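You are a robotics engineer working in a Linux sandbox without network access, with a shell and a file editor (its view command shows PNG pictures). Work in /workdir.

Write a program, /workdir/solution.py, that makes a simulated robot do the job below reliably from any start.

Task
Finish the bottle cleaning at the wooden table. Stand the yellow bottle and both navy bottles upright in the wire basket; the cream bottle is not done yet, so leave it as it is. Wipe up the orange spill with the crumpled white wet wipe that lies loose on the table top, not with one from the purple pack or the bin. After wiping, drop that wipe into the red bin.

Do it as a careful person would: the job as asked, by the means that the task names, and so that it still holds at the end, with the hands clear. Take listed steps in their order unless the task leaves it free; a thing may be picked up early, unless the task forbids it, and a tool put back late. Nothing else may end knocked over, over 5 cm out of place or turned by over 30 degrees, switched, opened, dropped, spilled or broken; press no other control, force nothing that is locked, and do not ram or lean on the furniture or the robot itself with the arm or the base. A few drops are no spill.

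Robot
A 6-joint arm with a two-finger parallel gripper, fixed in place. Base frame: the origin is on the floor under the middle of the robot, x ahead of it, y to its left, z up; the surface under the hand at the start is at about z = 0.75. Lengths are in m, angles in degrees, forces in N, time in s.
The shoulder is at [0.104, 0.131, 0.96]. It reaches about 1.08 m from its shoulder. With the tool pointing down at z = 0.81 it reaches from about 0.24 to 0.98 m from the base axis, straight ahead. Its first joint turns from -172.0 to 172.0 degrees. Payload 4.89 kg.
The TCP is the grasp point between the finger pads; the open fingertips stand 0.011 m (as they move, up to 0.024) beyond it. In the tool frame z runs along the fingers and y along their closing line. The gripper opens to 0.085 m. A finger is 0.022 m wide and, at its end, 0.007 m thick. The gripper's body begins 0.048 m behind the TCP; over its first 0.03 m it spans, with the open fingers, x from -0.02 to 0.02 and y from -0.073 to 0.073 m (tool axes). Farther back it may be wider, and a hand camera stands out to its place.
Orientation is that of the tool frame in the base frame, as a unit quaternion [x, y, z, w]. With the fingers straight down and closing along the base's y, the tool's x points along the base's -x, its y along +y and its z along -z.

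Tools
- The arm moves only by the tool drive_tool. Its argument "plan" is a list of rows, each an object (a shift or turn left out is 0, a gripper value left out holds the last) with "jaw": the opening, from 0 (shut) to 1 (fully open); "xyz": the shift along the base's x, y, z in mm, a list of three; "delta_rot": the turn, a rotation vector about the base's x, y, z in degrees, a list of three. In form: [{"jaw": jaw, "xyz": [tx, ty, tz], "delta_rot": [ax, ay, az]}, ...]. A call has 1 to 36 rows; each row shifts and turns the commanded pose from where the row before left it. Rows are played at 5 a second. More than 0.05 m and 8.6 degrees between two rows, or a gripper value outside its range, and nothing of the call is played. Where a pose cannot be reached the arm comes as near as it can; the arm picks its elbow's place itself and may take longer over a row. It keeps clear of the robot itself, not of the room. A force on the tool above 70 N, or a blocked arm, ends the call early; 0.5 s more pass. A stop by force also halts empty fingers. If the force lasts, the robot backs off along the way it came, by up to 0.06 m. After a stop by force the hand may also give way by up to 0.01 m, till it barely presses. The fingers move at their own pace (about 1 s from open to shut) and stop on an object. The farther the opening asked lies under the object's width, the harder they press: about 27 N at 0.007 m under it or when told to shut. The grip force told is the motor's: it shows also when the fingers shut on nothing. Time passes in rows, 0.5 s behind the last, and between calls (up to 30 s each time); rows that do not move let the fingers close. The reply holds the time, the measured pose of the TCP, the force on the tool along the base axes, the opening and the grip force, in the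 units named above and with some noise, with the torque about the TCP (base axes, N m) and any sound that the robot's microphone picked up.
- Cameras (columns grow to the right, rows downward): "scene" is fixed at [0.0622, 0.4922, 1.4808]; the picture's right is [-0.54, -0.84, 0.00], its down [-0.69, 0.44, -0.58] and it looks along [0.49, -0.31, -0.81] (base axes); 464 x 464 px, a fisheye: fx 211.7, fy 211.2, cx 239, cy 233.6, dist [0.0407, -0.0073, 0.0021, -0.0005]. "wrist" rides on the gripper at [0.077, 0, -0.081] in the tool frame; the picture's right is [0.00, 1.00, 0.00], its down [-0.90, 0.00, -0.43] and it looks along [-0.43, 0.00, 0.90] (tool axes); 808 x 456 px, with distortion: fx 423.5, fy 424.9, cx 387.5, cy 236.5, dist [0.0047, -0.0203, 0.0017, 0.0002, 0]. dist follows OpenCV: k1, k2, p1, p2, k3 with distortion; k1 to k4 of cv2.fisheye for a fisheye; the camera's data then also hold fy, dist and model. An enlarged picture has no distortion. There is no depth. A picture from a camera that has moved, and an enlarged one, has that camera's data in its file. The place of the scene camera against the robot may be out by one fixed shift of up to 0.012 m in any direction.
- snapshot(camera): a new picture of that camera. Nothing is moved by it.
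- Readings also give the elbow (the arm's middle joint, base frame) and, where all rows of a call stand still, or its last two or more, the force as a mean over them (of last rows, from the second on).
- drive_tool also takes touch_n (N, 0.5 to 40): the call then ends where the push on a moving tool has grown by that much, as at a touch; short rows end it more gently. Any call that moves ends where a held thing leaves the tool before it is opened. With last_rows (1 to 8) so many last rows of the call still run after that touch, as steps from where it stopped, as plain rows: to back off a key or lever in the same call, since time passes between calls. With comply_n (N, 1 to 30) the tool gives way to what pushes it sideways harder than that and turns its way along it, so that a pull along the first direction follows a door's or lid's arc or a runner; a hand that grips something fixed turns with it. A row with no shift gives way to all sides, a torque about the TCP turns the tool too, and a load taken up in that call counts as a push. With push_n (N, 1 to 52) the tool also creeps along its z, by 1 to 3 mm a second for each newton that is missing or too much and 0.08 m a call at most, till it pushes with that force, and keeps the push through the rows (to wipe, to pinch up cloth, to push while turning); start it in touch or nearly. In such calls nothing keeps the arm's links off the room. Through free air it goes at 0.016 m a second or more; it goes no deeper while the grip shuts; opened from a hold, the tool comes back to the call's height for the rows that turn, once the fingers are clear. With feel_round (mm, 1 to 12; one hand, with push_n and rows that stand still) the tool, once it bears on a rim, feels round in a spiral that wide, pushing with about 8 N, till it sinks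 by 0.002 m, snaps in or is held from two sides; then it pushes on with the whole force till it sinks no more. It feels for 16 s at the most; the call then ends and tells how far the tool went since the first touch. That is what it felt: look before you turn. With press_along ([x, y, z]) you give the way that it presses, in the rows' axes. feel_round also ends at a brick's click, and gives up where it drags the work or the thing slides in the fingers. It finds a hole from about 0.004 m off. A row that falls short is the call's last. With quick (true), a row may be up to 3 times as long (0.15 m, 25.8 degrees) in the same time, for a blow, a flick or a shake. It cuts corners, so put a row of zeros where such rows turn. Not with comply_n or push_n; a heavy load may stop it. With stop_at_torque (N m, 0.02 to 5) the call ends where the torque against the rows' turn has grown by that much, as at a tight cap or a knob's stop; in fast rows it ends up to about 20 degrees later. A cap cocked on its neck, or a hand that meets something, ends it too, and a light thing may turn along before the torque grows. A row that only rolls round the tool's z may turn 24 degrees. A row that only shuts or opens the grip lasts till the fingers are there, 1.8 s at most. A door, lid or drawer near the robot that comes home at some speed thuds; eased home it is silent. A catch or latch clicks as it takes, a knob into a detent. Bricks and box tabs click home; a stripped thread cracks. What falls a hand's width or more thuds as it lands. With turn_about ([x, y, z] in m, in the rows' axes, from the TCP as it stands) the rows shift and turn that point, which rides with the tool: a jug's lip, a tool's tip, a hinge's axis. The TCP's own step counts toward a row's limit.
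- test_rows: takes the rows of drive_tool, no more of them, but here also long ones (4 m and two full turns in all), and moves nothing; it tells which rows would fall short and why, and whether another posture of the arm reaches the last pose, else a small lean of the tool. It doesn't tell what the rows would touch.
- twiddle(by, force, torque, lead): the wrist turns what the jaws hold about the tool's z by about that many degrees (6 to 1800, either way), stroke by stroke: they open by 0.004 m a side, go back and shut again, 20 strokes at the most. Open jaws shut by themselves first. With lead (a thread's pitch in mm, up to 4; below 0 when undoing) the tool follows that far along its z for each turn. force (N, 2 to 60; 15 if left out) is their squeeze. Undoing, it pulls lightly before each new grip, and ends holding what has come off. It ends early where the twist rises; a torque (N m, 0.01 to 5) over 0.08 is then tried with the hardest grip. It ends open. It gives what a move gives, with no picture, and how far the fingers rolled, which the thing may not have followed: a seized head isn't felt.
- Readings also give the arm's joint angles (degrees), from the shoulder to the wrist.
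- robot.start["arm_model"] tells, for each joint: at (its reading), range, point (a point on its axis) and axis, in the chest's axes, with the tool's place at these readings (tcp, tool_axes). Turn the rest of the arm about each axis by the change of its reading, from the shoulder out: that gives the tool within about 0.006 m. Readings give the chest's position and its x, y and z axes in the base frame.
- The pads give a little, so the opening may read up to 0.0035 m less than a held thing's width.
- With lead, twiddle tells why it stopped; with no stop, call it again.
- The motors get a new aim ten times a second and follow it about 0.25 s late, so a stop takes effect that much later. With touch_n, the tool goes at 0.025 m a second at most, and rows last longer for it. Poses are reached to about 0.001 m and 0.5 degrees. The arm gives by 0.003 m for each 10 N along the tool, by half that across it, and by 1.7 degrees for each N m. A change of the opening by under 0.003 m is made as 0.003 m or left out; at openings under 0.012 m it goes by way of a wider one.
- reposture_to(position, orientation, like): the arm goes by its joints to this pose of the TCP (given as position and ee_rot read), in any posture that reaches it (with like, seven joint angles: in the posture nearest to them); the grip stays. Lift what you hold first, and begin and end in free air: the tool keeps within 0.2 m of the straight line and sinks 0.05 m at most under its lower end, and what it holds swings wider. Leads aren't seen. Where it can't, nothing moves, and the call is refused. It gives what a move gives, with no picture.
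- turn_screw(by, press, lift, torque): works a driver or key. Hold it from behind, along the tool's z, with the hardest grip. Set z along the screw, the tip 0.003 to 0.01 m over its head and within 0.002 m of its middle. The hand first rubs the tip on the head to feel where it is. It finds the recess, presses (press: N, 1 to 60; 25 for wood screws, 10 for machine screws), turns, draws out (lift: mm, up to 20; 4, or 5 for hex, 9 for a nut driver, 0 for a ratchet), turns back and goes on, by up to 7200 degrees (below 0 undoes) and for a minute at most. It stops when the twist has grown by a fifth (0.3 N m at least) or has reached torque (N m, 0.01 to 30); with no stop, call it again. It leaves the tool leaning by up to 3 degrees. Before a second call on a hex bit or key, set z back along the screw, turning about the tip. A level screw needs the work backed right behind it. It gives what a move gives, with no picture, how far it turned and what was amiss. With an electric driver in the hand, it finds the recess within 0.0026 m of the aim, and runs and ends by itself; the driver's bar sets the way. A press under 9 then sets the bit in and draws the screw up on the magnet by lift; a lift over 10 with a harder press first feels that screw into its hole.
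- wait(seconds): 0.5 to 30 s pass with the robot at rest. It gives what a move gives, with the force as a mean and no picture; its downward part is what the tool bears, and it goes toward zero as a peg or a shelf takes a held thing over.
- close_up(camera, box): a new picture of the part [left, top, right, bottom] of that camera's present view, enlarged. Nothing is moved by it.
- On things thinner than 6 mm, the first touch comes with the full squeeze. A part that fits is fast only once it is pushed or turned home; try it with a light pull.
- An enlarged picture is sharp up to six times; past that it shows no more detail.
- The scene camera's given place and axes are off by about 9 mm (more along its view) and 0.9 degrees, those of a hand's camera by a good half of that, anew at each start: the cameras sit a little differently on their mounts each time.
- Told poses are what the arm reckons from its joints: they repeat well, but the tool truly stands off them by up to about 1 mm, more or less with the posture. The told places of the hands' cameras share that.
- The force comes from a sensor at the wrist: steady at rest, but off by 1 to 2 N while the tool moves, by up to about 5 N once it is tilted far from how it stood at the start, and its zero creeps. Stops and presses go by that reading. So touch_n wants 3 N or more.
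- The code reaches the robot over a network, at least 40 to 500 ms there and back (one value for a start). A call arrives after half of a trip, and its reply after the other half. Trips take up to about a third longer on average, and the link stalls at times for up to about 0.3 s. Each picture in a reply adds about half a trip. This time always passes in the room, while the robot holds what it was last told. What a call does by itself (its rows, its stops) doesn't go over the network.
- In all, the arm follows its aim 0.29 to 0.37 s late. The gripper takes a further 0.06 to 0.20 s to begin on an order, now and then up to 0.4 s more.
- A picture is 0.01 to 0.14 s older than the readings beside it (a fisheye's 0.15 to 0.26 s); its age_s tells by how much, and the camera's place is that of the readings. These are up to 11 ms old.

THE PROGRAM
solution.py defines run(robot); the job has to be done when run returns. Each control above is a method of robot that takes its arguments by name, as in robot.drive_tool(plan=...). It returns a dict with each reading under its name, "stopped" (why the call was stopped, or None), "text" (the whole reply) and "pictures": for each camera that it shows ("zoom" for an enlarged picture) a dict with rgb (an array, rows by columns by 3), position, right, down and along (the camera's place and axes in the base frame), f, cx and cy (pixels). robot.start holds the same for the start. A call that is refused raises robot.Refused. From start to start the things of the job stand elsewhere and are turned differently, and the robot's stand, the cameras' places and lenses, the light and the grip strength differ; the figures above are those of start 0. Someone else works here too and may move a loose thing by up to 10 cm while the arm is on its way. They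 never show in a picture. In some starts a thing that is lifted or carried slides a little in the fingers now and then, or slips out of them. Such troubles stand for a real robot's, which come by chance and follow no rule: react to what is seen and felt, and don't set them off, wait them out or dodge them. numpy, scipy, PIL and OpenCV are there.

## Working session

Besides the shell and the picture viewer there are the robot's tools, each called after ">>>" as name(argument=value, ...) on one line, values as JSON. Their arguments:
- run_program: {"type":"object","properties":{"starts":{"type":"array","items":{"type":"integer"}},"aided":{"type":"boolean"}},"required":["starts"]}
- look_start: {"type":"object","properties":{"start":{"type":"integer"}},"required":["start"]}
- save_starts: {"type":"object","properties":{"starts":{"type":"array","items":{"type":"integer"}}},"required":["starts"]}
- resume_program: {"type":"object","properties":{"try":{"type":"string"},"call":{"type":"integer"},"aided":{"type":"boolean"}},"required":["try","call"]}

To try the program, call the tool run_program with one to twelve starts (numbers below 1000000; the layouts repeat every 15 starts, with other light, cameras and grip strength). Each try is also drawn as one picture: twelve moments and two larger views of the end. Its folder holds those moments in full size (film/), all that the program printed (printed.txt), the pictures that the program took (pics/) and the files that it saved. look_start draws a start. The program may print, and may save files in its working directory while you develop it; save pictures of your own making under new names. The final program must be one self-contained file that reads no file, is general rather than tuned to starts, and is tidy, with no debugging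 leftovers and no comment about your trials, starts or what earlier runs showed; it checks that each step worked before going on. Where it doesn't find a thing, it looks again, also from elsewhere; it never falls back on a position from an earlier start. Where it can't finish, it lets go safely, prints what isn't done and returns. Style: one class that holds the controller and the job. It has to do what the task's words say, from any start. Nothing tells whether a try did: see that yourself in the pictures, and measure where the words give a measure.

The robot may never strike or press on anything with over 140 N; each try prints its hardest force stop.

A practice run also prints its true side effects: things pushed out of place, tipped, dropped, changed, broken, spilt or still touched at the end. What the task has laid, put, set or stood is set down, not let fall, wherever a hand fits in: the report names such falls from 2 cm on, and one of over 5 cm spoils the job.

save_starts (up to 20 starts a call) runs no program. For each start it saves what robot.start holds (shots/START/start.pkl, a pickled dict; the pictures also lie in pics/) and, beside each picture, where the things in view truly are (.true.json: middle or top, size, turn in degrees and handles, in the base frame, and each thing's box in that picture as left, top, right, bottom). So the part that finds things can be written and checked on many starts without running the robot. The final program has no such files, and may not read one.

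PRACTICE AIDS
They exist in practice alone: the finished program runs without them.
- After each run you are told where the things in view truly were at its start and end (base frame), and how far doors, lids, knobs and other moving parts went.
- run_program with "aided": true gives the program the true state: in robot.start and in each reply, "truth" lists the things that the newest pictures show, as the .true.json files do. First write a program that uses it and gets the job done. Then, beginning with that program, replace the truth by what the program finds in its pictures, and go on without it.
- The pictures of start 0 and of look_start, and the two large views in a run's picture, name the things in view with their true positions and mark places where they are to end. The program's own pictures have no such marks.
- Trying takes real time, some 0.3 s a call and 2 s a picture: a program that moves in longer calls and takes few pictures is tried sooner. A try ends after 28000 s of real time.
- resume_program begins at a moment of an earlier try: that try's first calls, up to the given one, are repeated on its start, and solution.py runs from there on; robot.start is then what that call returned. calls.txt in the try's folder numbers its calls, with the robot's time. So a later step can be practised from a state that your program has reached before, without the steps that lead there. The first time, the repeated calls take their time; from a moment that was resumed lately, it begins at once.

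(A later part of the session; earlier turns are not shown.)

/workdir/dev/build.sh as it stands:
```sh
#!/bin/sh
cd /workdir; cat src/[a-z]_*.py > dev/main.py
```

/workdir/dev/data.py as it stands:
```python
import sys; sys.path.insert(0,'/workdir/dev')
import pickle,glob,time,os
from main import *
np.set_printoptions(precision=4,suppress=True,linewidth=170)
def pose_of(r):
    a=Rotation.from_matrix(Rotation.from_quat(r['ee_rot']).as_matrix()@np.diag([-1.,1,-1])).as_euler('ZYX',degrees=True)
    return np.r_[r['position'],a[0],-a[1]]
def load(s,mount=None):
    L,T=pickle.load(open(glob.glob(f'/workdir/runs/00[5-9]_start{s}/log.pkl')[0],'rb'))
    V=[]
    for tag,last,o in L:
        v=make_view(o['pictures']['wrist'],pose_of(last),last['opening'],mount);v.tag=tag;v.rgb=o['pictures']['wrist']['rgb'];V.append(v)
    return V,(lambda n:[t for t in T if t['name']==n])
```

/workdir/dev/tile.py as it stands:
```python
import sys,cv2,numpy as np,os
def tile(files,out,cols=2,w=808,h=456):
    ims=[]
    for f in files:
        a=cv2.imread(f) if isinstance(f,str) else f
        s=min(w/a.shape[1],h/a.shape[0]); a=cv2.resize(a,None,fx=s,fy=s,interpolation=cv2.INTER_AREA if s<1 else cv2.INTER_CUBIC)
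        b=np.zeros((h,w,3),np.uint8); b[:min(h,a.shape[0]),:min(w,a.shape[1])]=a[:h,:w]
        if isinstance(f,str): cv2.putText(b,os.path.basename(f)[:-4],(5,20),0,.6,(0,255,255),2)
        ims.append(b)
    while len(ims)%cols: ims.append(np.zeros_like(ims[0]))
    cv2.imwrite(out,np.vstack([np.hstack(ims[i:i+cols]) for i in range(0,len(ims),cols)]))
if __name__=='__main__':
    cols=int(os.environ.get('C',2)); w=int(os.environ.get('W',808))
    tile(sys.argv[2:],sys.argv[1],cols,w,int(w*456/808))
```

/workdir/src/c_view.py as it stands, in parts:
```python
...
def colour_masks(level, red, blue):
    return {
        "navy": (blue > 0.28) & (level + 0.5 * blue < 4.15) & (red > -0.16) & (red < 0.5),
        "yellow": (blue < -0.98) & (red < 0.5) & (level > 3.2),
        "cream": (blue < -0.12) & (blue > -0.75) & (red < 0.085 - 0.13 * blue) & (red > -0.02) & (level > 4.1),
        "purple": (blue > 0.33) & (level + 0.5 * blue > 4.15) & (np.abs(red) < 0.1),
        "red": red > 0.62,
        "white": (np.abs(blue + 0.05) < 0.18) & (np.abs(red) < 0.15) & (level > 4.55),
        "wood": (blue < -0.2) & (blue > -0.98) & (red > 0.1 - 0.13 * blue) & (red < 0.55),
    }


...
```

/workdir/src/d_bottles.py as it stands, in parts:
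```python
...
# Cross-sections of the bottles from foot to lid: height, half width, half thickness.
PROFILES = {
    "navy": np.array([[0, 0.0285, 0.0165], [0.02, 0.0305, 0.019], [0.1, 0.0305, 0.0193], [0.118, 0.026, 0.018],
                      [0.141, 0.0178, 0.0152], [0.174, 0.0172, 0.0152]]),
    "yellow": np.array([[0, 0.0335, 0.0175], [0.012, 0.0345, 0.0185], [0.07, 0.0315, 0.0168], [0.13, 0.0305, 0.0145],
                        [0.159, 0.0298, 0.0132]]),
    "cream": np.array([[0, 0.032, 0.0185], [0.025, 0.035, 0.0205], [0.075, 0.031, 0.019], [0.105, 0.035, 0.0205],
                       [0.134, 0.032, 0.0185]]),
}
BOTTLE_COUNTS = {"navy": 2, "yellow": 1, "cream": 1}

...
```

View /workdir/dev/a.png

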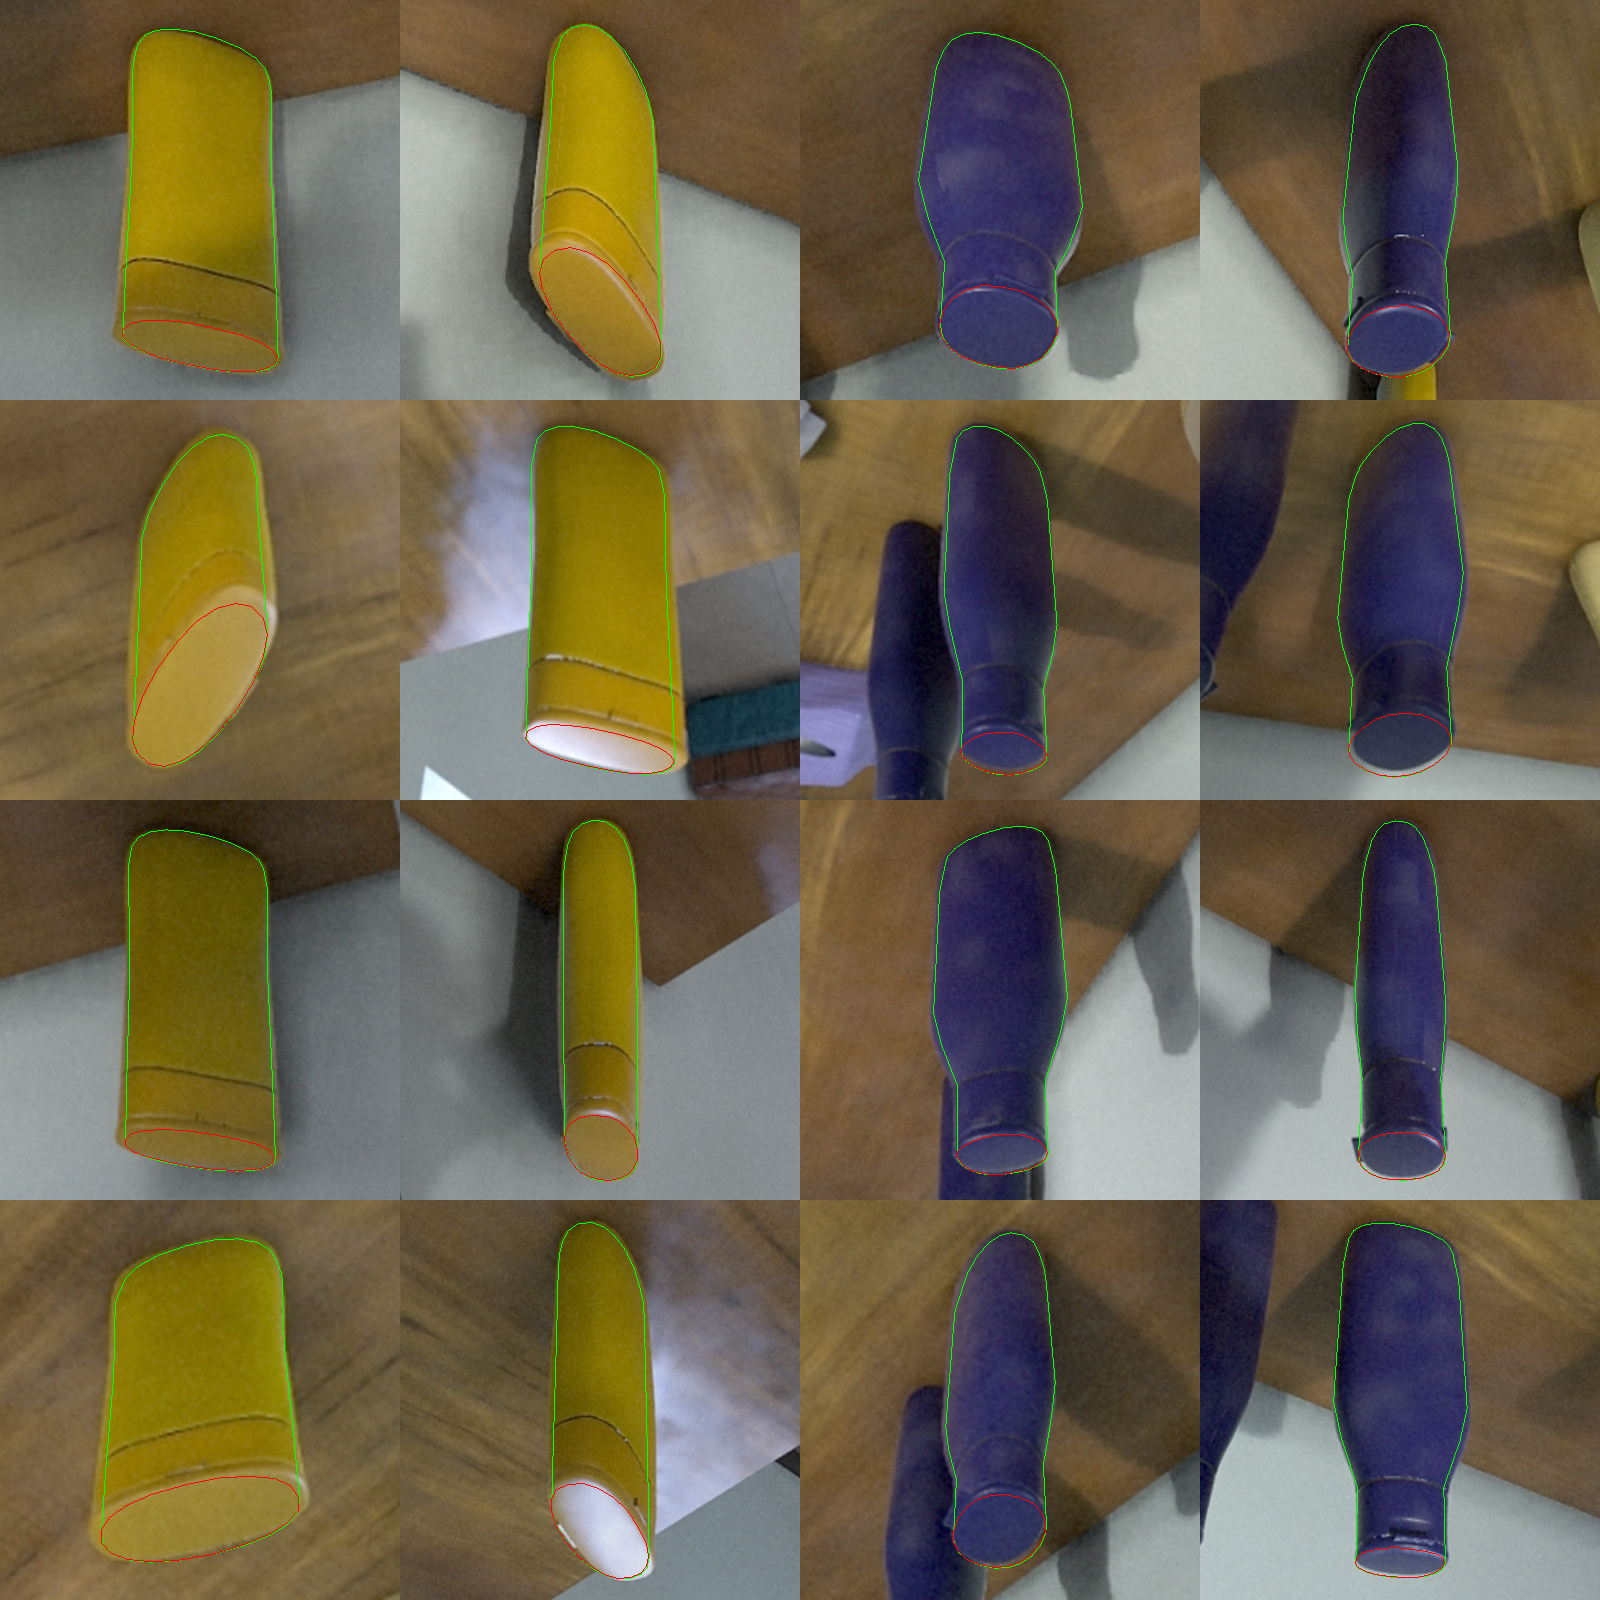

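```bash
cd /workdir; python3 - <<'E'
import re
p='src/c_view.py';s=open(p).read()
s=s.replace('''"navy": (blue > 0.28) & (level + 0.5 * blue < 4.15) & (red > -0.16) & (red < 0.5),''','''"navy": (blue + red > 0.24) & (blue > -0.08) & (level + 0.5 * blue < 4.15) & (red > -0.12) & (red < 0.5),''')
s=s.replace('''"yellow": (blue < -0.98)''','''"yellow": (blue < -0.95)''').replace("(blue > -0.98)","(blue > -0.95)")
open(p,'w').write(s)
p='src/d_bottles.py';s=open(p).read()
s=s[:s.index('PROFILES = {')]+'''PROFILES = {
    "navy": np.array([[0, 0.029, 0.017], [0.02, 0.0305, 0.019], [0.102, 0.0305, 0.0193], [0.12, 0.0268, 0.018],
                      [0.143, 0.0178, 0.0146], [0.172, 0.0176, 0.0146]]),
    "yellow": np.array([[0, 0.0335, 0.0175], [0.012, 0.0347, 0.0187], [0.08, 0.032, 0.017], [0.135, 0.0322, 0.0148],
                        [0.157, 0.0325, 0.014]]),
    "cream": np.array([[0, 0.032, 0.0185], [0.025, 0.035, 0.0205], [0.075, 0.031, 0.019], [0.105, 0.035, 0.0205],
                       [0.134, 0.032, 0.0185]]),
}
'''+s[s.index('BOTTLE_COUNTS'):]
open(p,'w').write(s)
E
dev/build.sh; python3 dev/t_fit.py | grep -v cream; cat > dev/t_mask.py <<'E'
from data import *
from tile import tile
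M=pickle.load(open('dev/mounts.pkl','rb'))
COL={'wood':(40,70,100),'navy':(255,0,0),'yellow':(0,255,255),'cream':(0,200,0),'purple':(255,100,200),'red':(0,0,255),'white':(255,255,255)}
def paint(v):
    im=np.zeros(v.rgb.shape,np.uint8)
    for k,c in COL.items(): im[v.colours[k]]=c
    im[~v.free]=v.rgb[~v.free][:,::-1]//2+(60,60,0)
    return im
if __name__=='__main__':
    ims=[]
    for s,ks in ((30,(0,6,8)),(31,(0,2,6)),(33,(1,6,10)),(34,(3,8,9)),(36,(4,9,12)),(37,(0,6,13))):
        V,get=load(s,M[s]);ims+=[paint(V[k]) for k in ks]
    tile(ims,'dev/a.png',3,540,305)
E
python3 dev/t_mask.py
```

```text
30 yellow  -2.3  -2.0   3.0 (0.97 0.2s) |  -1.3  -1.7  -2.0 (0.97 0.1s) |   0.3  -1.3  -6.2 (0.98 0.0s)
30 navy     0.7  -1.0   2.3 (0.99 0.2s) |  -0.7  -1.3   0.7 (0.92 0.1s) |  -0.3  -1.3   5.7 (0.97 0.0s)
30 navy     0.3  -1.3   1.8 (0.96 0.2s) |  -0.0  -0.3   6.0 (0.94 0.1s) |   2.0  -2.7   7.7 (0.95 0.0s)
31 yellow   0.3  -0.7   0.3 (0.98 0.2s) |   0.3  -0.3   2.0 (0.99 0.1s) |   0.3   0.0   0.3 (0.99 0.1s)
31 navy     2.7   0.0   2.7 (0.97 0.2s) |   1.7   0.7  -0.7 (0.97 0.1s) |   2.3  -1.0   3.5 (0.98 0.1s)
31 navy     2.0  -1.0  -2.3 (0.98 0.2s) |  -0.3   3.7  17.7 (0.97 0.1s) |  -1.7   0.0   7.7 (1.00 0.0s)
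32 yellow  -0.0   0.0   3.0 (0.96 0.2s) |  -0.0   0.7  -0.3 (0.96 0.1s) |   1.0  -0.7  13.0 (0.98 0.1s)
32 navy     1.0   1.3   4.3 (0.96 0.2s) |   0.3   1.3  -1.5 (0.95 0.1s) |   1.3   0.0  -0.7 (0.98 0.0s)
32 navy     2.7   0.7   0.7 (0.98 0.2s) |   0.7   1.3  -1.0 (0.97 0.1s) |   1.7   1.0  -2.7 (0.99 0.1s)
33 yellow  -1.3  -1.0   7.7 (0.94 0.2s) |  -3.0   0.7  -3.2 (0.98 0.1s) |  -2.7   0.7  -2.3 (0.99 0.0s)
33 navy    -1.7   0.0  -4.0 (0.93 0.2s) |  -1.7   1.0   0.2 (0.94 0.1s) |  -1.3  -1.3  -4.0 (0.96 0.0s)
33 navy    -0.3   1.7   5.0 (0.88 0.2s) |   0.7   3.7   9.2 (0.89 0.1s) |   8.7  -4.7   0.8 (0.89 0.0s)
34 yellow  -4.0  -2.7  -5.0 (0.97 0.2s) |  -2.0  -1.0  -5.0 (0.94 0.1s) |   3.7  -2.0 -12.5 (0.99 0.1s)
34 navy    -1.7   0.0   2.0 (0.97 0.2s) |  -2.3  -0.7   2.0 (0.95 0.1s) |  -2.3  -2.0   7.0 (0.98 0.0s)
34 navy    -3.0  -3.7  39.3 (0.93 0.1s) |  -1.7  -0.3  -9.8 (0.92 0.1s) |  -1.7  -1.0 -12.3 (0.94 0.1s)
35 yellow  -1.0   1.3   9.0 (0.98 0.2s) |  -0.3   1.7   2.3 (0.99 0.1s) |  -0.3   2.0   0.7 (1.00 0.0s)
35 navy     0.7   1.0   4.8 (0.98 0.2s) |   0.3   1.3   1.5 (0.96 0.1s) |   1.0   0.7  -0.2 (0.98 0.0s)
35 navy     2.3  -2.0  -8.0 (0.91 0.2s) |   0.7   1.7   2.8 (0.94 0.1s) |   5.7  -1.7   2.0 (0.96 0.1s)
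36 yellow  -4.0   1.3   7.3 (0.99 0.2s) |  -1.0   1.7   4.0 (0.97 0.1s) |  -1.3   2.0   0.7 (0.98 0.1s)
36 navy     0.3   2.7  -4.3 (0.98 0.2s) |  -0.3   2.7   2.3 (0.96 0.1s) |   1.0   1.3  -2.7 (0.97 0.1s)
36 navy     5.7   3.7   5.7 (0.99 0.2s) |  -0.3   4.0   7.3 (0.85 0.1s) |   3.7  -4.0 -16.0 (0.80 0.0s)
37 yellow  -2.3  -1.3   0.7 (0.95 0.2s) |  -1.3  -0.7   1.5 (0.99 0.1s) |  -1.0   0.3  -1.8 (1.00 0.0s)
37 navy    -0.3  -0.7  -2.5 (0.97 0.2s) |  -1.3   0.7   0.0 (0.96 0.1s) |  -1.0   0.0  -0.8 (0.99 0.0s)
37 navy    -0.3  -2.7  -5.5 (0.95 0.2s) |  -1.3   1.7   7.0 (0.92 0.1s) |   0.0   1.7   7.8 (0.91 0.1s)
```

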